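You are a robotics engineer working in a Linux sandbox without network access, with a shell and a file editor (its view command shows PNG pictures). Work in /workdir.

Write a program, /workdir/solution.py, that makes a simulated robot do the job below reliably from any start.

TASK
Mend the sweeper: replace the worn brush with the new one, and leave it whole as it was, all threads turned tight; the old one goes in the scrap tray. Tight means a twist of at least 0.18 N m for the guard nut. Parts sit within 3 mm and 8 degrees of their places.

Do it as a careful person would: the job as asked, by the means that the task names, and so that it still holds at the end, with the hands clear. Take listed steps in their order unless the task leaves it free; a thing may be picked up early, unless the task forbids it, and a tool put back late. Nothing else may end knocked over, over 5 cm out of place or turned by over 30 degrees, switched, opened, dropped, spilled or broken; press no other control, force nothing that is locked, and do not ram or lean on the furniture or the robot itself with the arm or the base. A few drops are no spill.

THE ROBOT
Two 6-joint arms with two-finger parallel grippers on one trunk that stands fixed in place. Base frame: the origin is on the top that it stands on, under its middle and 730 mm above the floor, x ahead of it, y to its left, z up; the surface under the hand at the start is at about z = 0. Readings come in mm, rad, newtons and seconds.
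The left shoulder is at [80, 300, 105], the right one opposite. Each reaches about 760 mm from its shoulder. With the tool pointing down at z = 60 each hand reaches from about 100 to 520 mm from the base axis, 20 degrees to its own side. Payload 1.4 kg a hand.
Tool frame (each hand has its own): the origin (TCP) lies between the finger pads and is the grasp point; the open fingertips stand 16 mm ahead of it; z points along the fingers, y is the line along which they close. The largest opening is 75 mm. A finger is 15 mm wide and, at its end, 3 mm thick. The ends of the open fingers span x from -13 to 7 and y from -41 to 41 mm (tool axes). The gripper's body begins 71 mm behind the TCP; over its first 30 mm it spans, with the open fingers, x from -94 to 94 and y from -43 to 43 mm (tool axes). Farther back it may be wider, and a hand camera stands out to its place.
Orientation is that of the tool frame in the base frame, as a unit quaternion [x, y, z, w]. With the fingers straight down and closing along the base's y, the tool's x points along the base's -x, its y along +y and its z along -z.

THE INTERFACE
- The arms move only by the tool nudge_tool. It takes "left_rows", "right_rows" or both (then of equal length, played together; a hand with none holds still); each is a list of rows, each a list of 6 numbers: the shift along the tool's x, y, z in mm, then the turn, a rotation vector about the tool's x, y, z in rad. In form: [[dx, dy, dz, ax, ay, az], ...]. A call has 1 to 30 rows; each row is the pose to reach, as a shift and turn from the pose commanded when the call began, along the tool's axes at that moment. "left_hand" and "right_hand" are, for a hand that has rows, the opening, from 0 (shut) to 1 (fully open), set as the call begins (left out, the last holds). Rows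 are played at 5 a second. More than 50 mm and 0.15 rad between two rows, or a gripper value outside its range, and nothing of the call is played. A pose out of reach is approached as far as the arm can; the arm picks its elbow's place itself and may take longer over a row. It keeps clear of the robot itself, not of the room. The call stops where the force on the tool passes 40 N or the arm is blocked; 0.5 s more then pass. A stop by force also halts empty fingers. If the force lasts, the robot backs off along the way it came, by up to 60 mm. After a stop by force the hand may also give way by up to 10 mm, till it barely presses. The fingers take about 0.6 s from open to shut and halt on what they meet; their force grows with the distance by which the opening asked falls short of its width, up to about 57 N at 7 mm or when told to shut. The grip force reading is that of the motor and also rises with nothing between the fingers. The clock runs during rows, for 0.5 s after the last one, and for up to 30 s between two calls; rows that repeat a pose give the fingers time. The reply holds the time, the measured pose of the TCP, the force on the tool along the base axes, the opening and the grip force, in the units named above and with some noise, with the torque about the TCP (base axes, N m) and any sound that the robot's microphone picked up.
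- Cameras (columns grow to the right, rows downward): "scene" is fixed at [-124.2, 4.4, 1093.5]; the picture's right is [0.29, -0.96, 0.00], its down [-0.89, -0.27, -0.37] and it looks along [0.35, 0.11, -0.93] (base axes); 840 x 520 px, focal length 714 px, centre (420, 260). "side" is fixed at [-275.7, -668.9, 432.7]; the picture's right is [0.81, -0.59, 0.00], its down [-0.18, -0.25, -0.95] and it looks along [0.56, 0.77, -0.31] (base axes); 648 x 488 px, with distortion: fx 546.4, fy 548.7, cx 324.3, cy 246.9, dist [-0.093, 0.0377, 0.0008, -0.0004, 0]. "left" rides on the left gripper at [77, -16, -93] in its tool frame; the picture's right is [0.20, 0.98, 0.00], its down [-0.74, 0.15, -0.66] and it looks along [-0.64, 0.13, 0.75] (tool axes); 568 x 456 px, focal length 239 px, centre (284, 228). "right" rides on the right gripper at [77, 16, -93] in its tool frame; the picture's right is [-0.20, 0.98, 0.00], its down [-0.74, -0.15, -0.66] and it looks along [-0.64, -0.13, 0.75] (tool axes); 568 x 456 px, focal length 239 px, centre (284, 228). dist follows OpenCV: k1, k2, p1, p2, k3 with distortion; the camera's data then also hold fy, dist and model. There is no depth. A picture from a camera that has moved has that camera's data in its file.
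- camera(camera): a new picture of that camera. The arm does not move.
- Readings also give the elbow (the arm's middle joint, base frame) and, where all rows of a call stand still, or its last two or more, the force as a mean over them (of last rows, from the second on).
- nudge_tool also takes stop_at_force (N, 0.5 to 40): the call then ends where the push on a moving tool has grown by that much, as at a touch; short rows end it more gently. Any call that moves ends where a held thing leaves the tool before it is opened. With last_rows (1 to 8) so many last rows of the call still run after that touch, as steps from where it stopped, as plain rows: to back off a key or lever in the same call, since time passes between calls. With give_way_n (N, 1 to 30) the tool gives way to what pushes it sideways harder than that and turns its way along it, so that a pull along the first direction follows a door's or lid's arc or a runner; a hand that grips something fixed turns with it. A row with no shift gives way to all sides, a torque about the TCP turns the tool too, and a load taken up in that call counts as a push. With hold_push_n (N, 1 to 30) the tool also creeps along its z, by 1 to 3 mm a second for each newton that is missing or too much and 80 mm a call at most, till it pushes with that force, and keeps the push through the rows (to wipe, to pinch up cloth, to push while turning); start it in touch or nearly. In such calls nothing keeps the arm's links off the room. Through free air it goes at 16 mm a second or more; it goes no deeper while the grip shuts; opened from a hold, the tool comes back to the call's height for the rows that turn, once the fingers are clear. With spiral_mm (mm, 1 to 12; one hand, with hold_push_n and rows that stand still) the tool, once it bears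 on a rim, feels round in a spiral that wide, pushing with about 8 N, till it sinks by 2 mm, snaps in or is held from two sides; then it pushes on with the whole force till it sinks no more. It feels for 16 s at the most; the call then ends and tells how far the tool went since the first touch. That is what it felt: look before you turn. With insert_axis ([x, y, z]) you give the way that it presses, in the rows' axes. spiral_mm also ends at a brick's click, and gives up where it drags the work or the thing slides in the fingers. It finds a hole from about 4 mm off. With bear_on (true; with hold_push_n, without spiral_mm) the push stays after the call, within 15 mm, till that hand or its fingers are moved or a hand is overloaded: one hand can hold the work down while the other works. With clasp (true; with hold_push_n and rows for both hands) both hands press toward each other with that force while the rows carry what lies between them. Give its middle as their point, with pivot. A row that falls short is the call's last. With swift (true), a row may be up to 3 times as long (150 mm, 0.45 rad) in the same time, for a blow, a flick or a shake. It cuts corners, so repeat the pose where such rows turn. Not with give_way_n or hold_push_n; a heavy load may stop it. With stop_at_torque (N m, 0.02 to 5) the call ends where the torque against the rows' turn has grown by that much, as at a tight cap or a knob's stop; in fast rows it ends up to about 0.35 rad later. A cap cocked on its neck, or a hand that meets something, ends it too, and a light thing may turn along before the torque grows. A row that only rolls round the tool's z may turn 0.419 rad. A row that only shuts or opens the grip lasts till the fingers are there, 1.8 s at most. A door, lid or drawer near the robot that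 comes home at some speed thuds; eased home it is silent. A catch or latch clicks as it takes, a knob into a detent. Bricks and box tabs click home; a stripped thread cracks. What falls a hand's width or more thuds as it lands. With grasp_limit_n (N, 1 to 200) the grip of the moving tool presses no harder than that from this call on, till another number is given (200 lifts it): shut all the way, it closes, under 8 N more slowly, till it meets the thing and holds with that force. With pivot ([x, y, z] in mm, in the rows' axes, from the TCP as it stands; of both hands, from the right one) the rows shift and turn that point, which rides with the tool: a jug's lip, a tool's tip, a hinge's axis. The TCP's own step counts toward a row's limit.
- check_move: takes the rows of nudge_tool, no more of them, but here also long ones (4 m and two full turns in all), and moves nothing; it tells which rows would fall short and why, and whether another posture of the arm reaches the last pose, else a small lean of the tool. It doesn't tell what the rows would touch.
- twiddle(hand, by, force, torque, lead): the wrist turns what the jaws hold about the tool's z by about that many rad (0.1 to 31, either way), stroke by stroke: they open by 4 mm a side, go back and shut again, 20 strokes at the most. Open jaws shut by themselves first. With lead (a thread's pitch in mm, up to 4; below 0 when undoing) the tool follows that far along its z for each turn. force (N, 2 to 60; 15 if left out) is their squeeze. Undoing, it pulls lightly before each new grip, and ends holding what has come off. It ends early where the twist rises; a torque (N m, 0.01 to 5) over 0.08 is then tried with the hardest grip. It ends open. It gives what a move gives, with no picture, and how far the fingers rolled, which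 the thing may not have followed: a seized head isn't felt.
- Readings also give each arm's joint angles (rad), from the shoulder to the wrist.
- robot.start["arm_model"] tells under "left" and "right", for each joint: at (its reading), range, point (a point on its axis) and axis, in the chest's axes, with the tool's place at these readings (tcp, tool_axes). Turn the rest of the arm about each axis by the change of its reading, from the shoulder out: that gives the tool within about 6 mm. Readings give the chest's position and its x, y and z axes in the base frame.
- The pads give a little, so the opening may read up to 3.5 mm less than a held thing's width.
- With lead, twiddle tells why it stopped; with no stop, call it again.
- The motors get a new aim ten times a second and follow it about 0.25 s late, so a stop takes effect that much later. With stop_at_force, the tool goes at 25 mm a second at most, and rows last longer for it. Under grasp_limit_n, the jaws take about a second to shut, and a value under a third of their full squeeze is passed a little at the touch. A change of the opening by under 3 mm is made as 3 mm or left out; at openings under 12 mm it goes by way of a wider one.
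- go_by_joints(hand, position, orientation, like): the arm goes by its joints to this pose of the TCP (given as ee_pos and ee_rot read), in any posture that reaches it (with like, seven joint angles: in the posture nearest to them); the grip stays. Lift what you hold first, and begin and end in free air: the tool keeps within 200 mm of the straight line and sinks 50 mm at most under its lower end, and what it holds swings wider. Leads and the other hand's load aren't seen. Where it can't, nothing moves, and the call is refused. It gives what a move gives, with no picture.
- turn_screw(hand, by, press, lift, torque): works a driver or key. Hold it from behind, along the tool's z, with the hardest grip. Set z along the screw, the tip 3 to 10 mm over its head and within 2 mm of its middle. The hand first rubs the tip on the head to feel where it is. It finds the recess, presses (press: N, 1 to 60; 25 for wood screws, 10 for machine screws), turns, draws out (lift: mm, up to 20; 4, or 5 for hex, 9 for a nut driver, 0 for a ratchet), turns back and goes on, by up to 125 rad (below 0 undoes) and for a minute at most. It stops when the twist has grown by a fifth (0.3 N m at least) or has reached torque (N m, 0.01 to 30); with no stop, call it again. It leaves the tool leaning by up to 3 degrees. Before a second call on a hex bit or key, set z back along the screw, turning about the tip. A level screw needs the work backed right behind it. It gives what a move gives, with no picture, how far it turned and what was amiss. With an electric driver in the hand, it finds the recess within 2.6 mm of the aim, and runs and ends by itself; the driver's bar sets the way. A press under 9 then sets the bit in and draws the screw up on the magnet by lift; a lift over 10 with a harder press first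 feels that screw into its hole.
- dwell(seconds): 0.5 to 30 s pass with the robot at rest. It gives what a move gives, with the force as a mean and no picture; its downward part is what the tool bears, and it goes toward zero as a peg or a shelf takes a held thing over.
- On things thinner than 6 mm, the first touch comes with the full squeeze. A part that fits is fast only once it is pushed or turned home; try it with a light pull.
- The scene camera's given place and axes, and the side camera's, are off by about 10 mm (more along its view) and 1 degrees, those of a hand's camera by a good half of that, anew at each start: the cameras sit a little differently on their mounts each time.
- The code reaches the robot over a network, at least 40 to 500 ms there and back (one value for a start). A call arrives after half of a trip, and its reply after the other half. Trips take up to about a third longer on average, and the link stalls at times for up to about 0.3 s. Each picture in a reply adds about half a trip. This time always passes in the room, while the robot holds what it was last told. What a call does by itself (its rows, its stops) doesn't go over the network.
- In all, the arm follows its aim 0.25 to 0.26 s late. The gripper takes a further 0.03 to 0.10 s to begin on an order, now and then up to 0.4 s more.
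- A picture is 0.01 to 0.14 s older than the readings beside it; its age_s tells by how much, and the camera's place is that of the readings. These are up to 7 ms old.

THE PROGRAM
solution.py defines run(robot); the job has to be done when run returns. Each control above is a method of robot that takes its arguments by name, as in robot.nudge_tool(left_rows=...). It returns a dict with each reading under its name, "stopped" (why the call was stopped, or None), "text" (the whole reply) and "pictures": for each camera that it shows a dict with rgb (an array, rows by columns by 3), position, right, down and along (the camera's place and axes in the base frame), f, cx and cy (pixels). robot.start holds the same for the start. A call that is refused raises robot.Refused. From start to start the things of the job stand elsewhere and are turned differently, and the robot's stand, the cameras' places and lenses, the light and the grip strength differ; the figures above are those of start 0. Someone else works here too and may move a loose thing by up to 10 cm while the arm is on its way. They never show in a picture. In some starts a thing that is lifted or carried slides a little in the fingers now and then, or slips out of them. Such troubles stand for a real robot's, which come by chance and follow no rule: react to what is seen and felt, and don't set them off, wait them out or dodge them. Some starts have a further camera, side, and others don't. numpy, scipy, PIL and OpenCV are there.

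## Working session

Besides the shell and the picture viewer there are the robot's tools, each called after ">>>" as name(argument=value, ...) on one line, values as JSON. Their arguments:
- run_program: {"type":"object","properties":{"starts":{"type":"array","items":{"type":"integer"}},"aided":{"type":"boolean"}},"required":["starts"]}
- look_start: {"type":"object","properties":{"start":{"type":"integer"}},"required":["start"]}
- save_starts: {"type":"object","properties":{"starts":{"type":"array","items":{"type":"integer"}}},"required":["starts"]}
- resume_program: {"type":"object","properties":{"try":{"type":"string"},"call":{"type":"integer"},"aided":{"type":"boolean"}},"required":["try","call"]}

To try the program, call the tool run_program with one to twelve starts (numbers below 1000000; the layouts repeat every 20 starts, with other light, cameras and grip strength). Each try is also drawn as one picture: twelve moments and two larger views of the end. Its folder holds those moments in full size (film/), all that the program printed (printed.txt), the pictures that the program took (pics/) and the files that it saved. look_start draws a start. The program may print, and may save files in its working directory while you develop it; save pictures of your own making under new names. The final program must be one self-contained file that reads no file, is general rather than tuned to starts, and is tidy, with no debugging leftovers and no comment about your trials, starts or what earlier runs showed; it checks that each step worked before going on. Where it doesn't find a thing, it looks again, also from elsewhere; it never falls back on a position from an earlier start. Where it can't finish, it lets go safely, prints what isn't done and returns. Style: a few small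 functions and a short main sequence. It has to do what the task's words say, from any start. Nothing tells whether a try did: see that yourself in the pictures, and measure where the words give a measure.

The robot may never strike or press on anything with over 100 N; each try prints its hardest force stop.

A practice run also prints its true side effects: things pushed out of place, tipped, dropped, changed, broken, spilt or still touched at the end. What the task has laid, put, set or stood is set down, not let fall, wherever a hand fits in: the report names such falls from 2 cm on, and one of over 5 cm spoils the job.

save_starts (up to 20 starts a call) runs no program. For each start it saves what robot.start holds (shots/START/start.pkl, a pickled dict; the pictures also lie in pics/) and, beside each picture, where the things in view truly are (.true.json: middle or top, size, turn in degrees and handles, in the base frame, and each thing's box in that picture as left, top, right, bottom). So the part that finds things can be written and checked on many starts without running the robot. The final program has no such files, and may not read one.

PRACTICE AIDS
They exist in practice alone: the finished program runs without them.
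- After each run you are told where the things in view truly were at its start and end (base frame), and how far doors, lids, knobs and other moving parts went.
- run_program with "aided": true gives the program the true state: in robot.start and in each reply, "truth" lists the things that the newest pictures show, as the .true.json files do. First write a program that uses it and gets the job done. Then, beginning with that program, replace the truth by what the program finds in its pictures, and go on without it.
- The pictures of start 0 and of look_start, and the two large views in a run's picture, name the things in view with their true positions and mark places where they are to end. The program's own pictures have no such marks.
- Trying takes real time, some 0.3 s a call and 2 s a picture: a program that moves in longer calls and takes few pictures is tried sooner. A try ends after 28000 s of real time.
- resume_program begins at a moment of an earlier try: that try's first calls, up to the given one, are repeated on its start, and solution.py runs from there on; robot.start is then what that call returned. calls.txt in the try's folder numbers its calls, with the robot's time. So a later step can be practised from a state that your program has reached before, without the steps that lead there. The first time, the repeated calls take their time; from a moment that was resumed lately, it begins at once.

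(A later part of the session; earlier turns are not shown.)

>>> run_program(starts=[49,50,52,59,40,41,42,43,44,45,46,47], aided=false)

```text
start 49: the program ran to its end; ended at 1238 s after 558 calls; force stops 0; side effects: none; picture: runs/012_start49/film.png
truly, at the start (base frame, mm): brush middle [401.0, -297.0, 25.0], turned -57.0 degrees; brush guard middle [400.0, 40.0, 77.0], turned -90.0 degrees; guard nut middle [400.0, 137.0, 87.0], turned -90.0 degrees; guard nut middle [400.0, -57.0, 87.0], turned -90.0 degrees; worn brush middle [400.0, 40.0, 67.0], turned -90.0 degrees; scrap tray top [310.0, 360.0, 4.0], turned -90.0 degrees; brush holder middle [401.0, -298.0, 13.0], turned 33.0 degrees; left drive wheel middle [368.0, 182.0, 67.0], turned to -0.0 degrees (shut 0.0, open 360.0); scrap tray middle [310.0, 360.0, 15.0], turned -90.0 degrees; right drive wheel middle [368.0, -102.0, 67.0], turned to -0.0 degrees (shut 0.0, open 360.0); service leaflet middle [603.0, 405.0, 133.0], turned -88.0 degrees; upturned sweeper middle [400.0, 40.0, 49.0], turned -90.0 degrees
truly, at the end (base frame, mm): brush middle [399.0, 40.0, 66.0], turned -90.0 degrees; brush guard middle [399.0, 39.0, 76.0], turned -90.0 degrees; guard nut middle [399.0, 137.0, 87.0], turned -114.0 degrees; guard nut middle [400.0, -57.0, 87.0], turned -107.0 degrees; worn brush middle [308.0, 360.0, 21.0], turned -90.0 degrees; scrap tray middle [310.0, 360.0, 15.0], turned -90.0 degrees; left drive wheel middle [367.0, 181.0, 67.0], turned to -0.0 degrees (shut 0.0, open 360.0); brush holder middle [402.0, -297.0, 13.0], turned 33.0 degrees; right drive wheel middle [369.0, -103.0, 67.0], turned to -0.0 degrees (shut 0.0, open 360.0); upturned sweeper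 middle [400.0, 40.0, 49.0], turned -90.0 degrees; service leaflet middle [603.0, 405.0, 133.0], turned -88.0 degrees
truly, parts that move: left drive wheel turns from 0 (shut) to 360 (open) degrees: -0 at the start, -0 to -0 on the way, -0 at the end; right drive wheel turns from 0 (shut) to 360 (open) degrees: -0 at the start, -0 to -0 on the way, -0 at the end
Trouble: the new brush slipped out
Trouble: the new brush wasn't where it had been
Trouble: the guard slipped out
The sweeper is mended.

start 50: the program ran to its end; ended at 832 s after 328 calls; force stops 0; side effects: none; picture: runs/012_start50/film.png
truly, at the start (base frame, mm): brush middle [402.0, -371.0, 25.0], turned -72.0 degrees; brush guard middle [400.0, -60.0, 77.0], turned -90.0 degrees; guard nut middle [400.0, 37.0, 87.0], turned -90.0 degrees; guard nut middle [400.0, -157.0, 87.0], turned -90.0 degrees; worn brush middle [400.0, -60.0, 67.0], turned -90.0 degrees; scrap tray top [310.0, 260.0, 4.0], turned -90.0 degrees; right drive wheel middle [368.0, -202.0, 67.0], turned to -0.0 degrees (shut 0.0, open 360.0); brush holder middle [402.0, -371.0, 13.0], turned 18.0 degrees; scrap tray middle [310.0, 260.0, 15.0], turned -90.0 degrees; service leaflet middle [612.0, 305.0, 133.0], turned -90.0 degrees; left drive wheel middle [368.0, 82.0, 67.0], turned to -0.0 degrees (shut 0.0, open 360.0); upturned sweeper middle [400.0, -60.0, 49.0], turned -90.0 degrees
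truly, at the end (base frame, mm): brush middle [453.0, -354.0, 25.0], turned -66.0 degrees; brush guard middle [335.0, -57.0, 77.0], turned -90.0 degrees; guard nut middle [272.0, -2.0, 78.0], turned -93.0 degrees; guard nut middle [272.0, -121.0, 78.0], turned -64.0 degrees; worn brush middle [316.0, 261.0, 21.0], turned -90.0 degrees; scrap tray top [310.0, 260.0, 4.0], turned -90.0 degrees; right drive wheel middle [366.0, -203.0, 67.0], turned to 0.0 degrees (shut 0.0, open 360.0); scrap tray middle [310.0, 260.0, 15.0], turned -90.0 degrees; brush holder middle [453.0, -356.0, 13.0], turned 24.0 degrees; left drive wheel middle [368.0, 81.0, 67.0], turned to 0.0 degrees (shut 0.0, open 360.0); upturned sweeper middle [399.0, -61.0, 49.0], turned -90.0 degrees; service leaflet middle [612.0, 305.0, 133.0], turned -90.0 degrees
truly, parts that move: right drive wheel turns from 0 (shut) to 360 (open) degrees: -0 at the start, -0 to -0 on the way, 0 at the end; left drive wheel turns from 0 (shut) to 360 (open) degrees: -0 at the start, -0 to -0 on the way, 0 at the end
Trouble: the new brush wasn't free for the fingers
Trouble: the new brush wasn't free for the fingers
Trouble: the new brush wasn't free for the fingers
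Trouble: the new brush wasn't free for the fingers
Trouble: the new brush wasn't free for the fingers
Trouble: the right arm can't reach [ 396. -383.   97.]
Trouble: the new brush wasn't free for the fingers
Trouble: the new brush wasn't free for the fingers
Trouble: the new brush wasn't free for the fingers
Trouble: the new brush wasn't free for the fingers
Trouble: the new brush wasn't free for the fingers
Trouble: the right arm can't reach [ 416. -331.   95.]
Not done: put in the new brush; put the guard back; screw the right nut tight; screw the left nut tight

start 52: the program ran to its end; ended at 1024 s after 451 calls; force stops 0; side effects: none; picture: runs/012_start52/film.png
truly, at the start (base frame, mm): brush middle [230.0, -356.0, 25.0], turned -69.0 degrees; brush guard middle [350.0, -10.0, 77.0], turned -90.0 degrees; guard nut middle [350.0, 87.0, 87.0], turned -90.0 degrees; guard nut middle [350.0, -107.0, 87.0], turned -90.0 degrees; worn brush middle [350.0, -10.0, 67.0], turned -90.0 degrees; scrap tray top [260.0, 310.0, 4.0], turned -90.0 degrees; right drive wheel middle [318.0, -152.0, 67.0], turned to -0.0 degrees (shut 0.0, open 360.0); scrap tray middle [260.0, 310.0, 15.0], turned -90.0 degrees; service leaflet middle [572.0, 356.0, 133.0], turned -89.0 degrees; left drive wheel middle [318.0, 132.0, 67.0], turned to -0.0 degrees (shut 0.0, open 360.0); brush holder middle [230.0, -356.0, 13.0], turned 21.0 degrees; upturned sweeper middle [350.0, -10.0, 49.0], turned -90.0 degrees
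truly, at the end (base frame, mm): brush middle [349.0, -11.0, 66.0], turned -90.0 degrees; brush guard middle [349.0, -11.0, 77.0], turned -90.0 degrees; guard nut middle [349.0, 87.0, 87.0], turned -159.0 degrees; guard nut middle [349.0, -107.0, 87.0], turned -115.0 degrees; worn brush middle [259.0, 310.0, 21.0], turned -90.0 degrees; scrap tray top [260.0, 310.0, 4.0], turned -90.0 degrees; scrap tray middle [260.0, 310.0, 15.0], turned -90.0 degrees; brush holder middle [229.0, -357.0, 13.0], turned 21.0 degrees; right drive wheel middle [316.0, -152.0, 67.0], turned to -0.0 degrees (shut 0.0, open 360.0); left drive wheel middle [317.0, 132.0, 67.0], turned to -0.0 degrees (shut 0.0, open 360.0); service leaflet middle [572.0, 356.0, 133.0], turned -89.0 degrees; upturned sweeper middle [349.0, -10.0, 49.0], turned -90.0 degrees
truly, parts that move: right drive wheel turns from 0 (shut) to 360 (open) degrees: -0 at the start, -0 to -0 on the way, -0 at the end; left drive wheel turns from 0 (shut) to 360 (open) degrees: -0 at the start, -0 to -0 on the way, -0 at the end
The sweeper is mended.

start 59: the program ran to its end; ended at 1081 s after 471 calls; force stops 0; side effects: none; picture: runs/012_start59/film.png
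truly, at the start (base frame, mm): brush middle [229.0, -389.0, 25.0], turned -55.0 degrees; brush guard middle [400.0, -60.0, 77.0], turned -90.0 degrees; guard nut middle [400.0, 37.0, 87.0], turned -90.0 degrees; guard nut middle [400.0, -157.0, 87.0], turned -90.0 degrees; worn brush middle [400.0, -60.0, 67.0], turned -90.0 degrees; scrap tray top [310.0, 260.0, 4.0], turned -90.0 degrees; right drive wheel middle [368.0, -202.0, 67.0], turned to -0.0 degrees (shut 0.0, open 360.0); scrap tray middle [310.0, 260.0, 15.0], turned -90.0 degrees; service leaflet middle [612.0, 307.0, 133.0], turned -94.0 degrees; left drive wheel middle [368.0, 82.0, 67.0], turned to -0.0 degrees (shut 0.0, open 360.0); brush holder middle [228.0, -389.0, 13.0], turned 35.0 degrees; upturned sweeper middle [400.0, -60.0, 49.0], turned -90.0 degrees
truly, at the end (base frame, mm): brush middle [400.0, -61.0, 66.0], turned -90.0 degrees; brush guard middle [400.0, -62.0, 76.0], turned -90.0 degrees; guard nut middle [401.0, 36.0, 87.0], turned -148.0 degrees; guard nut middle [400.0, -158.0, 87.0], turned -109.0 degrees; worn brush middle [312.0, 257.0, 21.0], turned -91.0 degrees; scrap tray top [310.0, 260.0, 4.0], turned -90.0 degrees; brush holder middle [230.0, -388.0, 13.0], turned 35.0 degrees; scrap tray middle [310.0, 260.0, 15.0], turned -90.0 degrees; right drive wheel middle [368.0, -203.0, 67.0], turned to 0.0 degrees (shut 0.0, open 360.0); left drive wheel middle [369.0, 81.0, 67.0], turned to 0.0 degrees (shut 0.0, open 360.0); upturned sweeper middle [401.0, -61.0, 49.0], turned -90.0 degrees; service leaflet middle [612.0, 307.0, 133.0], turned -94.0 degrees
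truly, parts that move: right drive wheel turns from 0 (shut) to 360 (open) degrees: -0 at the start, -0 to -0 on the way, 0 at the end; left drive wheel turns from 0 (shut) to 360 (open) degrees: -0 at the start, -0 to -0 on the way, 0 at the end
The sweeper is mended.

start 40: the program ran to its end; ended at 1034 s after 465 calls; force stops 0; side effects: none; picture: runs/012_start40/film.png
truly, at the start (base frame, mm): brush middle [294.0, -236.0, 25.0], turned -102.0 degrees; brush guard middle [300.0, 90.0, 77.0], turned -90.0 degrees; guard nut middle [300.0, 187.0, 87.0], turned -90.0 degrees; guard nut middle [300.0, -7.0, 87.0], turned -90.0 degrees; worn brush middle [300.0, 90.0, 67.0], turned -90.0 degrees; scrap tray top [210.0, 410.0, 4.0], turned -90.0 degrees; left drive wheel middle [268.0, 232.0, 67.0], turned to -0.0 degrees (shut 0.0, open 360.0); brush holder middle [293.0, -236.0, 13.0], turned -12.0 degrees; service leaflet middle [502.0, 459.0, 133.0], turned -86.0 degrees; upturned sweeper middle [300.0, 90.0, 49.0], turned -90.0 degrees; scrap tray middle [210.0, 410.0, 15.0], turned -90.0 degrees; right drive wheel middle [268.0, -52.0, 67.0], turned to -0.0 degrees (shut 0.0, open 360.0); desk lamp middle [520.0, -699.0, 258.0], turned -30.0 degrees
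truly, at the end (base frame, mm): brush middle [298.0, 88.0, 66.0], turned -90.0 degrees; brush guard middle [297.0, 87.0, 76.0], turned -90.0 degrees; guard nut middle [298.0, 185.0, 87.0], turned -119.0 degrees; guard nut middle [297.0, -9.0, 87.0], turned -120.0 degrees; worn brush middle [210.0, 410.0, 21.0], turned 90.0 degrees; scrap tray top [210.0, 410.0, 4.0], turned -90.0 degrees; left drive wheel middle [267.0, 230.0, 67.0], turned to -0.0 degrees (shut 0.0, open 360.0); scrap tray middle [210.0, 410.0, 15.0], turned -90.0 degrees; brush holder middle [294.0, -236.0, 13.0], turned -12.0 degrees; upturned sweeper middle [298.0, 88.0, 49.0], turned -90.0 degrees; right drive wheel middle [265.0, -54.0, 67.0], turned to -0.0 degrees (shut 0.0, open 360.0); service leaflet middle [502.0, 459.0, 133.0], turned -86.0 degrees; cube bin middle [210.0, -720.0, 93.0], turned -90.0 degrees
truly, parts that move: left drive wheel turns from 0 (shut) to 360 (open) degrees: -0 at the start, -0 to -0 on the way, -0 at the end; right drive wheel turns from 0 (shut) to 360 (open) degrees: -0 at the start, -0 to -0 on the way, -0 at the end
The sweeper is mended.

start 41: the program ran to its end; ended at 997 s after 459 calls; force stops 0; side effects: none; picture: runs/012_start41/film.png
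truly, at the start (base frame, mm): brush middle [382.0, -344.0, 25.0], turned -96.0 degrees; brush guard middle [400.0, -60.0, 77.0], turned -90.0 degrees; guard nut middle [400.0, 37.0, 87.0], turned -90.0 degrees; guard nut middle [400.0, -157.0, 87.0], turned -90.0 degrees; worn brush middle [400.0, -60.0, 67.0], turned -90.0 degrees; scrap tray top [310.0, 260.0, 4.0], turned -90.0 degrees; right drive wheel middle [368.0, -202.0, 67.0], turned to -0.0 degrees (shut 0.0, open 360.0); brush holder middle [382.0, -344.0, 13.0], turned -6.0 degrees; scrap tray middle [310.0, 260.0, 15.0], turned -90.0 degrees; service leaflet middle [590.0, 309.0, 133.0], turned -91.0 degrees; left drive wheel middle [368.0, 82.0, 67.0], turned to -0.0 degrees (shut 0.0, open 360.0); upturned sweeper middle [400.0, -60.0, 49.0], turned -90.0 degrees
truly, at the end (base frame, mm): brush middle [399.0, -59.0, 66.0], turned -90.0 degrees; brush guard middle [398.0, -60.0, 76.0], turned -89.0 degrees; guard nut middle [398.0, 38.0, 87.0], turned -77.0 degrees; guard nut middle [399.0, -156.0, 87.0], turned -119.0 degrees; worn brush middle [313.0, 259.0, 21.0], turned -90.0 degrees; scrap tray top [310.0, 260.0, 4.0], turned -90.0 degrees; scrap tray middle [310.0, 260.0, 15.0], turned -90.0 degrees; right drive wheel middle [367.0, -201.0, 67.0], turned to -0.0 degrees (shut 0.0, open 360.0); brush holder middle [382.0, -344.0, 13.0], turned -6.0 degrees; left drive wheel middle [366.0, 83.0, 67.0], turned to -0.0 degrees (shut 0.0, open 360.0); upturned sweeper middle [398.0, -59.0, 49.0], turned -90.0 degrees; service leaflet middle [590.0, 309.0, 133.0], turned -91.0 degrees
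truly, parts that move: right drive wheel turns from 0 (shut) to 360 (open) degrees: -0 at the start, -0 to -0 on the way, -0 at the end; left drive wheel turns from 0 (shut) to 360 (open) degrees: -0 at the start, -0 to -0 on the way, -0 at the end
The sweeper is mended.

start 42: the program ran to its end; ended at 1115 s after 467 calls; force stops 0; side effects: none; picture: runs/012_start42/film.png
truly, at the start (base frame, mm): brush middle [276.0, -305.0, 25.0], turned -109.0 degrees; brush guard middle [300.0, 40.0, 77.0], turned -90.0 degrees; guard nut middle [300.0, 137.0, 87.0], turned -90.0 degrees; guard nut middle [300.0, -57.0, 87.0], turned -90.0 degrees; worn brush middle [300.0, 40.0, 67.0], turned -90.0 degrees; scrap tray top [210.0, 360.0, 4.0], turned -90.0 degrees; brush holder middle [275.0, -305.0, 13.0], turned -19.0 degrees; service leaflet middle [527.0, 414.0, 133.0], turned -88.0 degrees; left drive wheel middle [268.0, 182.0, 67.0], turned to -0.0 degrees (shut 0.0, open 360.0); scrap tray middle [210.0, 360.0, 15.0], turned -90.0 degrees; right drive wheel middle [268.0, -102.0, 67.0], turned to -0.0 degrees (shut 0.0, open 360.0); upturned sweeper middle [300.0, 40.0, 49.0], turned -90.0 degrees; desk lamp middle [520.0, -749.0, 258.0], turned -30.0 degrees
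truly, at the end (base frame, mm): brush middle [301.0, 40.0, 66.0], turned -90.0 degrees; brush guard middle [301.0, 41.0, 76.0], turned -90.0 degrees; guard nut middle [300.0, 137.0, 87.0], turned -119.0 degrees; guard nut middle [301.0, -57.0, 87.0], turned -101.0 degrees; worn brush middle [216.0, 360.0, 21.0], turned -91.0 degrees; scrap tray middle [210.0, 360.0, 15.0], turned -90.0 degrees; brush holder middle [278.0, -306.0, 13.0], turned -19.0 degrees; left drive wheel middle [268.0, 182.0, 67.0], turned to -0.0 degrees (shut 0.0, open 360.0); right drive wheel middle [269.0, -102.0, 67.0], turned to -0.0 degrees (shut 0.0, open 360.0); service leaflet middle [527.0, 414.0, 133.0], turned -88.0 degrees; upturned sweeper middle [301.0, 40.0, 49.0], turned -90.0 degrees
truly, parts that move: left drive wheel turns from 0 (shut) to 360 (open) degrees: -0 at the start, -0 to -0 on the way, -0 at the end; right drive wheel turns from 0 (shut) to 360 (open) degrees: -0 at the start, -0 to -0 on the way, -0 at the end
Trouble: the left nut slipped out
The sweeper is mended.

start 43: the program ran to its end; ended at 1117 s after 447 calls; force stops 0; side effects: none; picture: runs/012_start43/film.png
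truly, at the start (base frame, mm): brush middle [309.0, -282.0, 25.0], turned -72.0 degrees; brush guard middle [400.0, 40.0, 77.0], turned -90.0 degrees; guard nut middle [400.0, 137.0, 87.0], turned -90.0 degrees; guard nut middle [400.0, -57.0, 87.0], turned -90.0 degrees; worn brush middle [400.0, 40.0, 67.0], turned -90.0 degrees; scrap tray top [310.0, 360.0, 4.0], turned -90.0 degrees; left drive wheel middle [368.0, 182.0, 67.0], turned to -0.0 degrees (shut 0.0, open 360.0); brush holder middle [308.0, -282.0, 13.0], turned 18.0 degrees; scrap tray middle [310.0, 360.0, 15.0], turned -90.0 degrees; right drive wheel middle [368.0, -102.0, 67.0], turned to -0.0 degrees (shut 0.0, open 360.0); service leaflet middle [616.0, 410.0, 133.0], turned -89.0 degrees; upturned sweeper middle [400.0, 40.0, 49.0], turned -90.0 degrees
truly, at the end (base frame, mm): brush middle [401.0, 39.0, 66.0], turned -90.0 degrees; brush guard middle [400.0, 38.0, 76.0], turned -90.0 degrees; guard nut middle [400.0, 135.0, 87.0], turned -116.0 degrees; guard nut middle [401.0, -59.0, 87.0], turned -47.0 degrees; worn brush middle [306.0, 359.0, 21.0], turned -89.0 degrees; scrap tray top [310.0, 360.0, 4.0], turned -90.0 degrees; scrap tray middle [310.0, 360.0, 15.0], turned -90.0 degrees; brush holder middle [309.0, -282.0, 13.0], turned 18.0 degrees; left drive wheel middle [367.0, 180.0, 67.0], turned to 0.0 degrees (shut 0.0, open 360.0); right drive wheel middle [369.0, -104.0, 67.0], turned to 0.0 degrees (shut 0.0, open 360.0); upturned sweeper middle [400.0, 38.0, 49.0], turned -90.0 degrees; service leaflet middle [616.0, 410.0, 133.0], turned -89.0 degrees
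truly, parts that move: left drive wheel turns from 0 (shut) to 360 (open) degrees: -0 at the start, -0 to -0 on the way, 0 at the end; right drive wheel turns from 0 (shut) to 360 (open) degrees: -0 at the start, -0 to -0 on the way, 0 at the end
The sweeper is mended.

start 44: the program ran to its end; ended at 1091 s after 453 calls; force stops 0; side effects: none; picture: runs/012_start44/film.png
truly, at the start (base frame, mm): brush middle [257.0, -288.0, 25.0], turned -80.0 degrees; brush guard middle [400.0, -10.0, 77.0], turned -90.0 degrees; guard nut middle [400.0, 87.0, 87.0], turned -90.0 degrees; guard nut middle [400.0, -107.0, 87.0], turned -90.0 degrees; worn brush middle [400.0, -10.0, 67.0], turned -90.0 degrees; scrap tray top [310.0, 310.0, 4.0], turned -90.0 degrees; scrap tray middle [310.0, 310.0, 15.0], turned -90.0 degrees; right drive wheel middle [368.0, -152.0, 67.0], turned to -0.0 degrees (shut 0.0, open 360.0); left drive wheel middle [368.0, 132.0, 67.0], turned to -0.0 degrees (shut 0.0, open 360.0); brush holder middle [256.0, -288.0, 13.0], turned 10.0 degrees; service leaflet middle [624.0, 357.0, 133.0], turned -91.0 degrees; upturned sweeper middle [400.0, -10.0, 49.0], turned -90.0 degrees
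truly, at the end (base frame, mm): brush middle [400.0, -10.0, 66.0], turned -90.0 degrees; brush guard middle [400.0, -10.0, 76.0], turned -90.0 degrees; guard nut middle [400.0, 87.0, 87.0], turned -105.0 degrees; guard nut middle [401.0, -107.0, 87.0], turned -105.0 degrees; worn brush middle [307.0, 310.0, 21.0], turned -90.0 degrees; scrap tray top [310.0, 310.0, 4.0], turned -90.0 degrees; brush holder middle [256.0, -288.0, 13.0], turned 10.0 degrees; scrap tray middle [310.0, 310.0, 15.0], turned -90.0 degrees; right drive wheel middle [369.0, -152.0, 67.0], turned to 0.4 degrees (shut 0.0, open 360.0); left drive wheel middle [368.0, 132.0, 67.0], turned to -0.0 degrees (shut 0.0, open 360.0); upturned sweeper middle [400.0, -10.0, 49.0], turned -90.0 degrees; service leaflet middle [624.0, 357.0, 133.0], turned -91.0 degrees
truly, parts that move: right drive wheel turns from 0 (shut) to 360 (open) degrees: -0 at the start, -0 to 0.4 on the way, 0.4 at the end; left drive wheel turns from 0 (shut) to 360 (open) degrees: -0 at the start, -0 to -0 on the way, -0 at the end
The sweeper is mended.

start 45: the program ran to its end; ended at 1320 s after 527 calls; force stops 0; side effects: none; picture: runs/012_start45/film.png
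truly, at the start (base frame, mm): brush middle [376.0, -402.0, 25.0], turned -124.0 degrees; brush guard middle [400.0, -60.0, 77.0], turned -90.0 degrees; guard nut middle [400.0, 37.0, 87.0], turned -90.0 degrees; guard nut middle [400.0, -157.0, 87.0], turned -90.0 degrees; worn brush middle [400.0, -60.0, 67.0], turned -90.0 degrees; scrap tray top [310.0, 260.0, 4.0], turned -90.0 degrees; right drive wheel middle [368.0, -202.0, 67.0], turned to -0.0 degrees (shut 0.0, open 360.0); scrap tray middle [310.0, 260.0, 15.0], turned -90.0 degrees; brush holder middle [375.0, -402.0, 13.0], turned -34.0 degrees; service leaflet middle [622.0, 321.0, 133.0], turned -90.0 degrees; left drive wheel middle [368.0, 82.0, 67.0], turned to -0.0 degrees (shut 0.0, open 360.0); upturned sweeper middle [400.0, -60.0, 49.0], turned -90.0 degrees
truly, at the end (base frame, mm): brush middle [399.0, -61.0, 66.0], turned -90.0 degrees; brush guard middle [398.0, -62.0, 76.0], turned -90.0 degrees; guard nut middle [399.0, 36.0, 87.0], turned -128.0 degrees; guard nut middle [399.0, -158.0, 87.0], turned -102.0 degrees; worn brush middle [312.0, 261.0, 21.0], turned -90.0 degrees; scrap tray top [310.0, 260.0, 4.0], turned -90.0 degrees; scrap tray middle [310.0, 260.0, 15.0], turned -90.0 degrees; right drive wheel middle [367.0, -203.0, 67.0], turned to -0.0 degrees (shut 0.0, open 360.0); brush holder middle [375.0, -402.0, 13.0], turned -34.0 degrees; left drive wheel middle [367.0, 81.0, 67.0], turned to -0.0 degrees (shut 0.0, open 360.0); upturned sweeper middle [399.0, -61.0, 49.0], turned -90.0 degrees; service leaflet middle [622.0, 321.0, 133.0], turned -90.0 degrees
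truly, parts that move: right drive wheel turns from 0 (shut) to 360 (open) degrees: -0 at the start, -0 to -0 on the way, -0 at the end; left drive wheel turns from 0 (shut) to 360 (open) degrees: -0 at the start, -0 to -0 on the way, -0 at the end
Trouble: the guard didn't go into its place
The sweeper is mended.

start 46: the program ran to its end; ended at 1019 s after 475 calls; force stops 0; side effects: none; picture: runs/012_start46/film.png
truly, at the start (base frame, mm): brush middle [358.0, -401.0, 25.0], turned -120.0 degrees; brush guard middle [400.0, -110.0, 77.0], turned -90.0 degrees; guard nut middle [400.0, -13.0, 87.0], turned -90.0 degrees; guard nut middle [400.0, -207.0, 87.0], turned -90.0 degrees; worn brush middle [400.0, -110.0, 67.0], turned -90.0 degrees; scrap tray top [310.0, 210.0, 4.0], turned -90.0 degrees; right drive wheel middle [368.0, -252.0, 67.0], turned to -0.0 degrees (shut 0.0, open 360.0); scrap tray middle [310.0, 210.0, 15.0], turned -90.0 degrees; brush holder middle [358.0, -401.0, 13.0], turned -30.0 degrees; service leaflet middle [592.0, 256.0, 133.0], turned -89.0 degrees; upturned sweeper middle [400.0, -110.0, 49.0], turned -90.0 degrees; left drive wheel middle [368.0, 32.0, 67.0], turned to -0.0 degrees (shut 0.0, open 360.0)
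truly, at the end (base frame, mm): brush middle [400.0, -109.0, 66.0], turned -89.0 degrees; brush guard middle [400.0, -111.0, 76.0], turned -89.0 degrees; guard nut middle [400.0, -13.0, 87.0], turned -99.0 degrees; guard nut middle [401.0, -207.0, 87.0], turned -117.0 degrees; worn brush middle [313.0, 209.0, 21.0], turned -90.0 degrees; scrap tray top [310.0, 210.0, 4.0], turned -90.0 degrees; scrap tray middle [310.0, 210.0, 15.0], turned -90.0 degrees; right drive wheel middle [370.0, -252.0, 67.0], turned to 0.0 degrees (shut 0.0, open 360.0); brush holder middle [358.0, -401.0, 13.0], turned -29.0 degrees; upturned sweeper middle [400.0, -110.0, 49.0], turned -89.0 degrees; left drive wheel middle [367.0, 32.0, 67.0], turned to 0.0 degrees (shut 0.0, open 360.0); service leaflet middle [592.0, 256.0, 133.0], turned -89.0 degrees
truly, parts that move: right drive wheel turns from 0 (shut) to 360 (open) degrees: -0 at the start, -0 to -0 on the way, 0 at the end; left drive wheel turns from 0 (shut) to 360 (open) degrees: -0 at the start, -0 to -0 on the way, 0 at the end
Trouble: the right arm can't reach [305. 214. 109.]
Trouble: the right arm can't reach [305. 214. 109.]
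Trouble: the right arm can't reach [306. 213. 168.]
The sweeper is mended.

start 47: the program ran to its end; ended at 1059 s after 459 calls; force stops 0; side effects: none; picture: runs/012_start47/film.png
truly, at the start (base frame, mm): brush middle [196.0, -365.0, 25.0], turned -98.0 degrees; brush guard middle [400.0, -60.0, 77.0], turned -90.0 degrees; guard nut middle [400.0, 37.0, 87.0], turned -90.0 degrees; guard nut middle [400.0, -157.0, 87.0], turned -90.0 degrees; worn brush middle [400.0, -60.0, 67.0], turned -90.0 degrees; scrap tray top [310.0, 260.0, 4.0], turned -90.0 degrees; right drive wheel middle [368.0, -202.0, 67.0], turned to -0.0 degrees (shut 0.0, open 360.0); scrap tray middle [310.0, 260.0, 15.0], turned -90.0 degrees; left drive wheel middle [368.0, 82.0, 67.0], turned to -0.0 degrees (shut 0.0, open 360.0); service leaflet middle [629.0, 307.0, 133.0], turned -90.0 degrees; brush holder middle [196.0, -365.0, 13.0], turned -8.0 degrees; upturned sweeper middle [400.0, -60.0, 49.0], turned -90.0 degrees
truly, at the end (base frame, mm): brush middle [402.0, -60.0, 66.0], turned -90.0 degrees; brush guard middle [401.0, -60.0, 76.0], turned -90.0 degrees; guard nut middle [402.0, 37.0, 87.0], turned -84.0 degrees; guard nut middle [402.0, -157.0, 87.0], turned -104.0 degrees; worn brush middle [316.0, 260.0, 21.0], turned -90.0 degrees; scrap tray top [310.0, 260.0, 4.0], turned -90.0 degrees; brush holder middle [197.0, -365.0, 13.0], turned -8.0 degrees; scrap tray middle [310.0, 260.0, 15.0], turned -90.0 degrees; right drive wheel middle [370.0, -203.0, 67.0], turned to -0.0 degrees (shut 0.0, open 360.0); left drive wheel middle [369.0, 81.0, 67.0], turned to -0.0 degrees (shut 0.0, open 360.0); upturned sweeper middle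 [402.0, -60.0, 49.0], turned -90.0 degrees; service leaflet middle [629.0, 307.0, 133.0], turned -90.0 degrees
truly, parts that move: right drive wheel turns from 0 (shut) to 360 (open) degrees: -0 at the start, -0 to -0 on the way, -0 at the end; left drive wheel turns from 0 (shut) to 360 (open) degrees: -0 at the start, -0 to -0 on the way, -0 at the end
The sweeper is mended.
```

```bash
cd /workdir; cp -r src src_v3; awk '/STATE put the worn/{f=1} f' runs/012_start50/dbg.txt | cut -c1-330 | head -60
```

```text
STATE put the worn brush in the scrap tray 171
  [172] {'left_rows': '4x[-10.46, -0.46, -44.08, 0.01, 0.0, 0.0]'} t=462.5 p=[312.5, 261.9, 123.2] F=[0.1, 1.0, -0.1] M=[0.0, -0.01, -0.01] w=43.7 g=0.1 left joints allow a turn about the tool's z of: [0.524, -3.84]
  [173] {'left_rows': '14x[50.98, -141.26, -61.23, -0.36, 0.1, -1.63]'} t=466.1 p=[182.5, 339.6, 173.8] F=[0.5, 0.3, 0.3] M=[0.03, -0.04, 0.0] w=43.7 g=0.1 left joints allow a turn about the tool's z of: [1.047, -1.745]
  [174] {'right_rows': '3x[7.62, 36.91, -3.48, -0.0, -0.11, 0.0]'} t=467.6 p=[222.1, -301.0, 176.6] F=[1.8, -0.1, 0.7] M=[0.0, 0.04, 0.03] w=75.0 g=0.0 right joints allow a turn about the tool's z of: [2.443, -2.094]
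  [175] {'camera': 'right'}
look 30 r 201 0.92 surprise [-1.8  0.2  4.7] [ 0.8 -0.3 -0.1] at [-178.9 -240.4  173. ]
  refit new brush True 99 0.84 [ 0.5 -6.8 -4.1] [ -4.8  -0.  -11.3] at [  20.5 -314.4   12.9] [-4.6 -1.  13.3]
  refit new brush False 49 0.3 [15.3  4.   0.1] [0.  0.  0.6] at [15.3  4.  66.8] [0.  0.  0.6]
  locate new brush [  20.5 -314.4   12.9] [-4.6 -1.  13.3]
grip new brush [(np.float64(0.26), 'r', '[-0.  -4.7 10.4] [-122.   122.    10.7]')]
  [176] {'right_hand': 0.59, 'right_rows': '21x[-170.84, -100.88, 103.73, -0.34, 0.21, -1.69]'} t=475.5 p=[427.2, -377.7, 129.6] F=[-1.9, 0.0, -0.6] M=[0.0, 0.02, -0.03] w=44.1 g=0.1 right joints allow a turn about the tool's z of: [0.698, 0.0]
  [177] {'right_rows': '7x[1.86, -3.01, 50.87, -0.05, -0.02, 0.0]'} t=477.9 p=[428.5, -377.8, 82.1] F=[0.0, 0.2, -0.3] M=[-0.01, 0.02, 0.0] w=44.1 g=0.0 right joints allow a turn about the tool's z of: [4.189, 0.0]
  [178] {'camera': 'right'}
look 31 r 0 0.0 surprise [0. 0. 0.] [-0. -0. -0.] at [  26.2 -318.6   80.6]
  refit new brush True 124 0.9 [-18.6   6.   12.4] [3.4 0.3 4.9] at [   0.7 -311.9   24.5] [-1.4 -0.2 18.2]
  locate new brush [   0.7 -311.9   24.5] [-1.4 -0.2 18.2]
  [179] {'right_rows': '1x[0.93, -2.01, -11.85, -0.0, 0.01, -0.0]'} t=479.6 p=[431.7, -378.3, 91.0] F=[-1.3, 0.7, -0.5] M=[0.0, -0.02, -0.02] w=44.1 g=0.1 right joints allow a turn about the tool's z of: [1.571, 0.0]
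  [180] {'right_hand': 0.59, 'right_rows': '2x[-8.58, 21.23, 3.21, -0.02, -0.06, -0.09]'} t=481.0 p=[411.7, -376.3, 86.2] F=[1.5, -0.2, -0.3] M=[-0.01, 0.02, -0.01] w=44.1 g=0.0 right joints allow a turn about the tool's z of: [4.189, 0.0]
  [181] {'camera': 'right'}
look 32 r 0 0.0 surprise [0. 0. 0.] [-0. -0. -0.] at [   9.6 -317.    85.3]
  refit new brush True 146 0.89 [-0.2  0.5  1.1] [ 0.5 -0.   0.1] at [   0.3 -311.5   25.6] [-0.9 -0.1 18.4]
  locate new brush [   0.3 -311.5   25.6] [-0.9 -0.1 18.4]
  [182] {'right_hand': 0.59, 'right_rows': '1x[-0.51, 0.23, -0.2, -0.0, -0.01, -0.0]'} t=482.5 p=[410.5, -375.3, 85.8] F=[1.0, -0.2, 0.0] M=[-0.01, -0.02, -0.01] w=44.1 g=0.0 right joints allow a turn about the tool's z of: [4.189, 0.0]
  [183] {'right_rows': '3x[2.38, -2.26, 19.0, -0.0, 0.0, 0.0]'} t=483.9 p=[408.4, -375.0, 70.0] F=[0.7, -0.2, -0.3] M=[0.01, -0.02, -0.02] w=44.1 g=0.0 right joints allow a turn about the tool's z of: [4.189, 0.0]
  [184] {'right_rows': '11x[-0.0, 0.0, -0.0, 0.0, 0.0, 0.0]'} t=485.3 p=[407.9, -373.9, 68.2] F=[-0.1, 0.0, 0.5] M=[0.02, 0.0, 0.03] w=44.1 g=0.1 right hand out of reach, approached as far as the arm can: row 3 (row 3: joint 6 at its end (1 is at the shoulder); short by 10.0 mm and 0.052 rad) right joints allow a turn about the 
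  settle [-2.7 -0.8 -1.4] [0. 0. 0.]
  [185] {'camera': 'right'}
look 33 r 0 0.0 surprise [0. 0. 0.] [ 0.  0. -0.] at [   5.7 -314.5   67.4]
  refit new brush True 141 0.87 [-0.2  0.6 -0.6] [ 0.1 -0.  -0. ] at [  -0.1 -310.9   25. ] [-0.8 -0.1 18.4]
  locate new brush [  -0.1 -310.9   25. ] [-0.8 -0.1 18.4]
  [186] {'right_rows': '11x[-0.51, 1.65, 1.73, 0.0, -0.0, -0.0]'} t=488.9 p=[409.2, -373.7, 66.2] F=[-0.3, 0.0, -0.2] M=[-0.03, 0.04, 0.0] w=44.1 g=0.0 right joints allow a turn about the tool's z of: [4.189, 0.0]
  [187] {'right_rows': '20x[3.74, -3.51, 29.54, 0.0, 0.0, -0.0]'} t=493.7 p=[411.2, -374.3, 41.6] F=[-0.3, -0.6, 0.5] M=[0.01, 0.01, 0.01] w=44.1 g=0.0 right joints allow a turn about the tool's z of: [4.189, 0.0]
TROUBLE 187 the new brush wasn't free for the fingers
  [188] {'right_rows': '7x[-9.5, 5.23, -91.6, 0.24, 0.15, -0.01]'} t=495.9 p=[415.1, -373.3, 129.0] F=[-1.1, -0.3, -0.1] M=[-0.02, 0.0, 0.04] w=44.1 g=0.0 right joints allow a turn about the tool's z of: [4.189, 0.0]
  [189] {'right_rows': '22x[-55.06, 89.97, -56.51, 0.21, -0.02, 2.06]'} t=501.2 p=[306.7, -353.1, 174.3] F=[1.9, 0.5, 1.0] M=[0.04, 0.01, 0.04] w=44.1 g=0.1 right joints allow a turn about the tool's z of: [2.269, -2.094]
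  [190] {'camera': 'right'}
look 34 r 104 0.88 surprise [ 1.   3.2 -0.8] [ 0.4 -0.2  0.2] at [ -92.7 -290.4  172.9]
  refit new brush True 145 0.86 [12.8 -4.3 -5.9] [-2.7  0.  -3. ] at [  12.5 -311.4   17.5] [-4.9  7.4 15.5]
  refit new brush True 147 0.89 [-0.9  2.1 -0.2] [-4.2  0.  -5.1] at [  13.1 -311.6   16.8] [-4.2 -0.8 15.5]
  refit new brush True 72 0.5 [ 1.6 15.9 -2.9] [ 5.9 -0.3  2.5] at [  33.1 -364.2   14.1] [ 5.9  0.8 23.1]
  refit new brush True 63 0.46 [  0.4 -11.    0.7] [ 0.5  0.  -1.8] at [  -5.9 -257.2   17.7] [ 0.5  0.1 18.9]
  refit new brush False 6 0.1 [  0.5 -12.7  -0. ] [0.  0.  0.3] at [  0.5 -12.7  66.7] [0.  0.  0.3]
  locate new brush [  13.1 -311.6   16.8] [-4.2 -0.8 15.5]
grip new brush [(np.float64(0.22), 'r', '[-0.  -4.7 10.4] [-122.   122.    10.7]')]
  [191] {'right_hand': 0.59, 'right_rows': '22x[-100.82, -2.92, 76.83, -0.38, 0.18, -1.99]'} t=510.2 p=[420.5, -377.4, 131.3] F=[-0.6, 0.5, -0.9] M=[0.0, -0.01, -0.03] w=44.1 g=0.0 right joints allow a turn about the tool's z of: [0.873, 0.0]
  [192] {'right_rows': '6x[1.82, -3.13, 47.02, -0.05, -0.02, -0.0]'} t=512.2 p=[420.7, -377.1, 87.0] F=[0.2, -0.8, 0.7] M=[0.01, 0.01, -0.01] w=44.1 g=0.0 right joints allow a turn about the tool's z of: [4.189, 0.0]
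  [193] {'camera': 'right'}
look 35 r 0 0.0 surprise [0. 0. 0.] [-0. -0.  0.] at [  19.2 -314.8   86. ]
  refit new brush True 122 0.88 [-9.   7.   8.9] [3.2 0.1 3.3] at [   2.4 -306.6   25.1] [-1.  -0.1 18.8]
  locate new brush [   2.4 -306.6   25.1] [-1.  -0.1 18.8]
  [194] {'right_hand': 0.59, 'right_rows': '1x[-7.83, 9.4, -6.15, -0.01, -0.05, -0.06]'} t=513.9 p=[411.7, -371.5, 86.2] F=[0.0, 0.1, -0.1] M=[0.04, -0.05, -0.02] w=44.1 g=0.0 right joints allow a turn about the tool's z of: [4.189, 0.0]
  [195] {'camera': 'right'}
look 36 r 0 0.0 surprise [0. 0. 0.] [-0.  0. -0.] at [  10.3 -309.1   85.8]
  refit new brush True 147 0.9 [-1.4 -0.8  0.5] [ 0.1 -0.  -0. ] at [   1.3 -307.8   25.6] [-0.9 -0.1 18.8]
  locate new brush [   1.3 -307.8   25.6] [-0.9 -0.1 18.8]
  [196] {'right_hand': 0.59, 'right_rows': '1x[0.73, 1.55, -0.29, -0.0, -0.0, -0.0]'} t=515.5 p=[411.2, -373.1, 86.5] F=[0.9, -0.7, -0.6] M=[0.0, -0.01, 0.02] w=44.1 g=0.0 right joints allow a turn about the tool's z of: [4.189, 0.0]
  [197] {'right_rows': '3x[2.37, -2.33, 19.62, -0.0, 0.0, 0.0]'} t=516.9 p=[410.0, -372.8, 69.6] F=[0.2, -0.2, 0.1] M=[0.0, 0.01, 0.05] w=44.1 g=0.0 right joints allow a turn about the tool's z of: [4.189, 0.0]
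  [198] {'right_rows': '11x[0.1, -0.1, 0.81, 0.0, -0.0, 0.0]'} t=518.3 p=[411.9, -371.8, 67.8] F=[1.5, 1.3, -0.3] M=[0.01, 0.0, 0.01] w=44.1 g=0.0 right hand out of reach, approached as far as the arm can: row 3 (row 3: joint 6 at its end (1 is at the shoulder); short by 7.0 mm and 0.035 rad) right joints allow a turn about the 
  settle [-8.1 -2.8 -2.4] [-1.6 -0.5 -0.8]
  [199] {'camera': 'right'}
```

View /workdir/runs/012_start50/film.png

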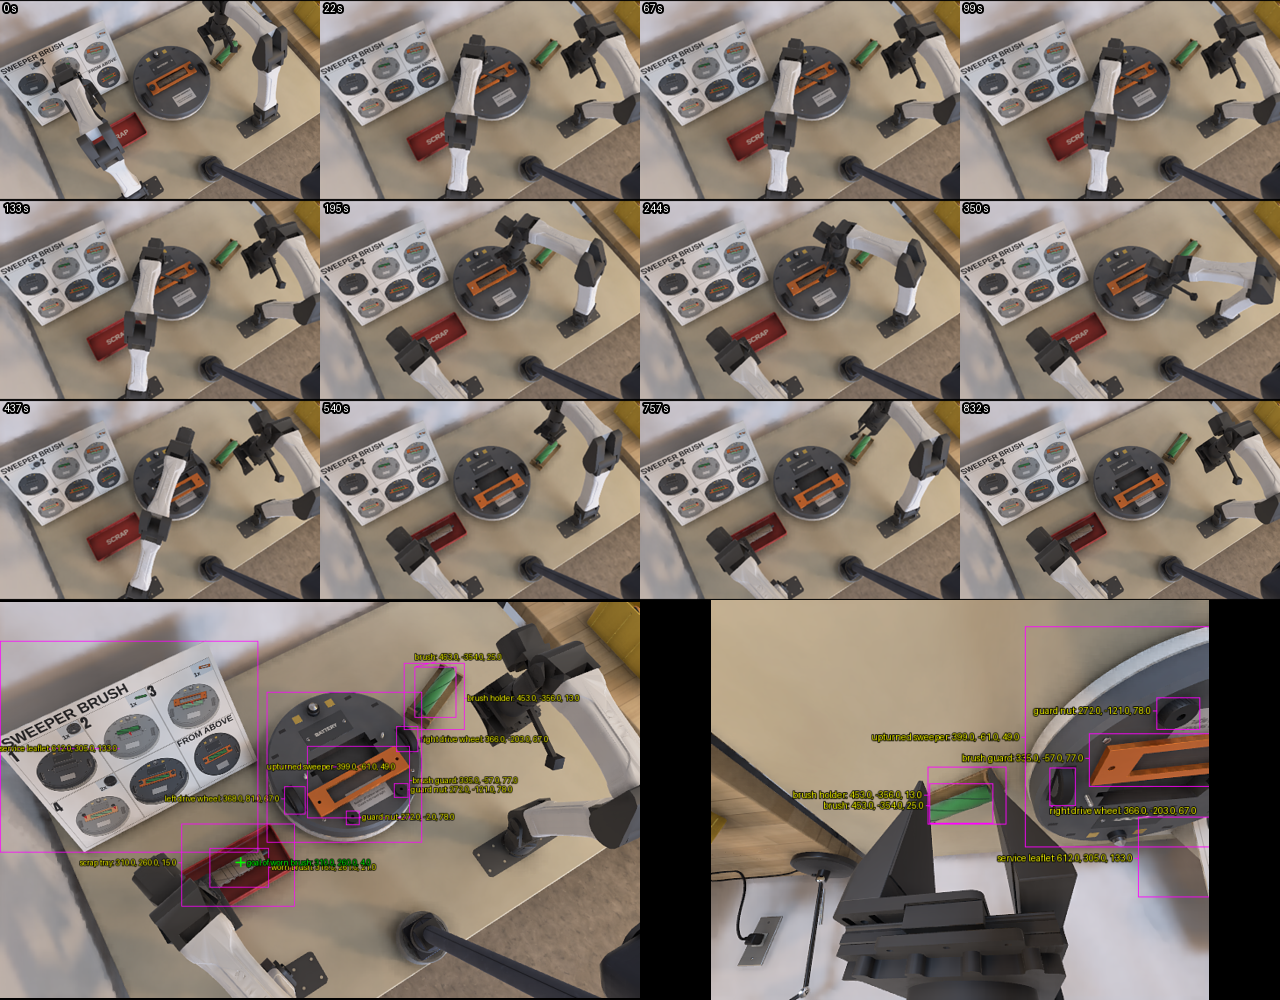

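```bash
cd /workdir; awk '/STATE put the worn/{f=1} f' runs/012_start50/dbg.txt | grep -E 'TROUBLE|grip new|locate' | cut -c1-130 | awk '/TROUBLE|grip/{print last; print} {last=$0}' | uniq | head -60; echo; awk '/STATE take off the guard/{f=1} /STATE put the worn/{f=0} f' runs/012_start46/dbg.txt | grep -v '^  \[' | cut -c1-200
```

```text
  locate new brush [  20.5 -314.4   12.9] [-4.6 -1.  13.3]
grip new brush [(np.float64(0.26), 'r', '[-0.  -4.7 10.4] [-122.   122.    10.7]')]
  locate new brush [  -0.1 -310.9   25. ] [-0.8 -0.1 18.4]
TROUBLE 187 the new brush wasn't free for the fingers
  locate new brush [  13.1 -311.6   16.8] [-4.2 -0.8 15.5]
grip new brush [(np.float64(0.22), 'r', '[-0.  -4.7 10.4] [-122.   122.    10.7]')]
  locate new brush [   1.6 -308.    25.8] [-0.8 -0.1 18.8]
TROUBLE 201 the new brush wasn't free for the fingers
  locate new brush [  12.3 -311.1   16.8] [-3.8 -0.7 15.5]
grip new brush [(np.float64(0.22), 'r', '[-0.  -4.7 10.4] [-122.   122.    10.7]')]
  locate new brush [   1.3 -307.2   25.3] [-0.6 -0.1 18.6]
TROUBLE 216 the new brush wasn't free for the fingers
  locate new brush [  16.3 -310.    16.3] [-4.2 -0.8 16.3]
grip new brush [(np.float64(0.21), 'r', '[-0.  -4.7 10.4] [-122.   122.    10.7]')]
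  locate new brush [   5.  -305.8   25. ] [-0.5 -0.1 19.3]
TROUBLE 231 the new brush wasn't free for the fingers
  locate new brush [  23.  -307.9   16.1] [-3.9 -0.7 17.4]
grip new brush [(np.float64(0.2), 'r', '[-0.  -4.7 10.4] [-122.   122.    10.7]')]
  locate new brush [  11.1 -304.6   24.3] [-0.6 -0.1 20.2]
TROUBLE 246 the new brush wasn't free for the fingers
  locate new brush [  30.7 -306.3   14.1] [-4.4 -0.8 19. ]
grip new brush [(np.float64(0.18), 'r', '[-0.  -4.7 10.4] [-122.   122.    10.7]')]
  locate new brush [  18.3 -301.1   23.4] [-0.4 -0.1 22.4]
TROUBLE 252 the right arm can't reach [ 396. -383.   97.]
grip new brush [(np.float64(0.13), 'r', '[ 0.   4.7 10.4] [122.  122.  -10.7]')]
  locate new brush [  19.9 -302.9   24.5] [ 0.8  0.2 22.4]
TROUBLE 263 the new brush wasn't free for the fingers
  locate new brush [  37.8 -304.3   13.9] [-4.6 -0.8 19.2]
grip new brush [(np.float64(0.14), 'r', '[ 0.   4.7 10.4] [122.  122.  -10.7]')]
  locate new brush [  26.4 -303.5   23.5] [ 0.6  0.1 22.3]
TROUBLE 278 the new brush wasn't free for the fingers
  locate new brush [  45.2 -302.2   14.9] [-3.9 -0.9 20.3]
grip new brush [(np.float64(0.14), 'r', '[ 0.   4.7 10.4] [122.  122.  -10.7]')]
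  locate new brush [  34.7 -302.5   23.7] [ 0.7  0.1 22.6]
TROUBLE 293 the new brush wasn't free for the fingers
  locate new brush [  50.7 -300.1   16.1] [-3.9 -0.8 20.6]
grip new brush [(np.float64(0.12), 'r', '[ 0.   4.7 10.4] [122.  122.  -10.7]')]
  locate new brush [  40.6 -299.2   24. ] [ 0.9  0.2 22.7]
TROUBLE 305 the new brush wasn't free for the fingers
  locate new brush [  58.  -297.1   16. ] [-3.8 -0.8 21.3]
grip new brush [(np.float64(0.12), 'r', '[ 0.   4.7 10.4] [122.  122.  -10.7]')]
  locate new brush [  47.6 -297.1   23.6] [ 0.7  0.1 23.5]
TROUBLE 320 the new brush wasn't free for the fingers
  locate new brush [  64.8 -294.3   14.3] [-5.  -1.1 20.4]
grip new brush [(np.float64(0.11), 'r', '[-0.  44.5 10.4] [-119.3  119.3   15.7]')]
  locate new brush [  54.  -293.3   24.7] [ 0.6  0.1 24. ]
TROUBLE 326 the right arm can't reach [ 416. -331.   95.]

STATE take off the guard 149
look 22 l 110 0.88 surprise [-0.9  0.5  5.4] [-0.5 -0.9  0.5] at [-183.   403.8  173. ]
  refit scrap tray True 212 0.98 [-0.9  0.7 -1.6] [-0.2  1.7  2.7] at [-83.3 320.6  13.4] [-0.1  1.7 -0.7]
  refit scrap tray False 76 0.4 [-0.9 -3.9 -1.3] [-0.1  2.   2.9] at [-84.9 195.9  13.7] [-0.   2.  -0.6]
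  refit scrap tray False 15 0.08 [-4.8 -6.2 -2.6] [-2.1  1.   0.6] at [-64.9 429.7  12.4] [ -1.8   1.6 -30.8]
  locate scrap tray [-83.3 320.6  13.4] [-0.1  1.7 -0.7]
grip worn brush [(np.float64(0.28), 'r', '[-0.  -6.9 10. ] [-113.4  113.4   25.1]')]
look 23 r 278 0.88 surprise [-0.3  0.7 -0.2] [-0.1 -0.1  0.1] at [ -3.1 -10.9 127.9]
  refit worn brush True 133 0.82 [ 0.  -2.2 -0. ] [-0.1  0.  -0. ] at [ 0.  -2.2 66.7] [-0.1  0.  -0. ]
  locate worn brush [ 0.  -2.2 66.7] [-0.1  0.  -0. ]
  settle [-0.8  0.6  0.1] [0. 0. 0.]
look 24 r 263 0.92 surprise [ 0.1 -0.2 -0.2] [-0.   0.1 -0. ] at [  0.8  -9.8 106.6]
  refit worn brush True 123 0.76 [-0.  -0.3  0.2] [-0.1  0.  -0. ] at [-0.  -2.5 66.9] [-0.2 -0.  -0.1]
  locate worn brush [-0.  -2.5 66.9] [-0.2 -0.  -0.1]
pick worn brush 32.5 55.4 [0.8 0.4 0.3] [-0.1  0.3 -0.1]
look 25 r 211 0.93 surprise [ 0.5 -0.4  0.1] [0.1 0.1 0. ] at [ -0.4 -10.1  76.3]
held 69 0.61 [0.2 1.4 0.6] [ 0.5 -0.2 -0.2]
TROUBLE 167 the right arm can't reach [305. 214. 109.]
TROUBLE 168 the right arm can't reach [305. 214. 109.]
  lower True [-0.5  2.1 33.3]
  lower True [0.1 0.2 1.6]
TROUBLE 171 the right arm can't reach [306. 213. 168.]
grip worn brush [(np.float64(0.31), 'l', '[ 0.   5.5 10.4] [119.3 119.3 -15.7]')]
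look 26 l 118 0.84 surprise [ 1.7  0.4 -2.9] [0.  0.7 0.4] at [-84.7 325.5 170.3]
  refit worn brush True 59 0.47 [-9.7  9.8 14.6] [-5.3 -0.  -0.3] at [-92.5 328.  123. ] [-5.3 -0.  -0.9]
  refit worn brush True 128 0.89 [-0.5  5.4  3.8] [ 8.2 -0.   4.5] at [-83.8 310.9  20.8] [ 8.2 -0.2  1. ]
  refit worn brush False 56 0.44 [ 1.9 -9.3  2.7] [ 8.6 -0.4  2.8] at [ 10.2 183.2  19.7] [  7.   -5.9 -72.5]
  refit worn brush False 54 0.33 [-2. -4.  3.] [ 8.2 -0.  -3.3] at [ 98.9 154.2  20. ] [ 7.7  3.5 45.2]
  refit worn brush False 102 0.62 [-9.6 11.6  3.8] [ 5.4 -0.   2.8] at [-9.6 11.6 70.5] [ 5.4 -0.   2.8]
  locate worn brush [-83.8 310.9  20.8] [ 8.2 -0.2  1. ]
  settle [-0.9 -4.  -0.8] [0. 0. 0.]
look 27 l 0 0.0 surprise [-0. -0.  0.] [ 0.  0. -0.] at [-82.9 319.   62.6]
  refit worn brush True 132 0.88 [-0.   7.9 -0.8] [-7.2  0.3 -0.9] at [-83.9 318.9  21.1] [1.1 0.  0.1]
  locate worn brush [-83.9 318.9  21.1] [1.1 0.  0.1]
  settle [-0.5 -2.8 -2.6] [-0.6 -2.4 -0.5]
look 28 l 0 0.0 surprise [-0. -0.  0.] [ 0.  0. -0.] at [-84.  324.6  63.7]
  refit worn brush True 141 0.87 [ 0.   0.7 -0.6] [-0.7  0.   0.1] at [-83.9 319.6  20.6] [0.4 0.  0.2]
  locate worn brush [-83.9 319.6  20.6] [0.4 0.  0.2]
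pick worn brush 32.5 55.5 [1.1 0.3 1.2] [-0.   0.8 -0.4]
look 29 l 0 0.0 surprise [-0. -0.  0.] [-0. -0. -0.] at [-83.6 325.8  29.5]
held 92 0.81 [ 0.  -2.   0.7] [-0.9 -0.1  0.2]
look 30 l 0 0.0 surprise [-0. -0.  0.] [-0. -0. -0.] at [-84.1 328.1 109.3]
  load worn brush 87 0.77 [-0.1 -0.  -0.1] | 89 [-0.  -0.1 -0.3] [-0.1 -0.  -0.1] at [-84.4 320.9  99.5] [ 0.   0.  -0.4]
  refit scrap tray True 77 0.97 [-4.6  0.2 -0.6] [-0.2 -0.5  0.7] at [-88.  320.8  13. ] [-0.3  1.2 -0.1]
  locate scrap tray [-88.  320.8  13. ] [-0.3  1.2 -0.1]
look 31 l 0 0.0 surprise [-0. -0.  0.] [ 0. -0. -0.] at [-85.1 327.2  58.1]
  load worn brush 84 0.74 [0. 0. 0.] | 84 [ 0.3 -0.2 -1. ] [ 0.4 -0.   0.1] at [-85.2 319.9  48.2] [0.  0.  0.4]
  lower True [-2.8  0.8 22.9]
  lower True [-0.2  0.3  0.2]
set worn brush [ 3.4 -1.1  0.8] [ 0.4 -0.3  0.5]
look 32 l 0 0.0 surprise [-0. -0.  0.] [ 0.  0. -0.] at [-88.2 328.8  71.6]
  refit scrap tray True 116 0.98 [-0.5 -2.6  0.1] [ 0.  -1.2 -0.3] at [-88.4 318.2  13.1] [-0.2 -0.  -0.3]
  locate scrap tray [-88.4 318.2  13.1] [-0.2 -0.  -0.3]
  refit worn brush True 147 0.9 [-0.8 -0.1  1.4] [ 0.6  0.  -0.2] at [-85.4 319.5  20.4] [0.6 0.  0.2]
  locate worn brush [-85.4 319.5  20.4] [0.6 0.  0.2]
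```

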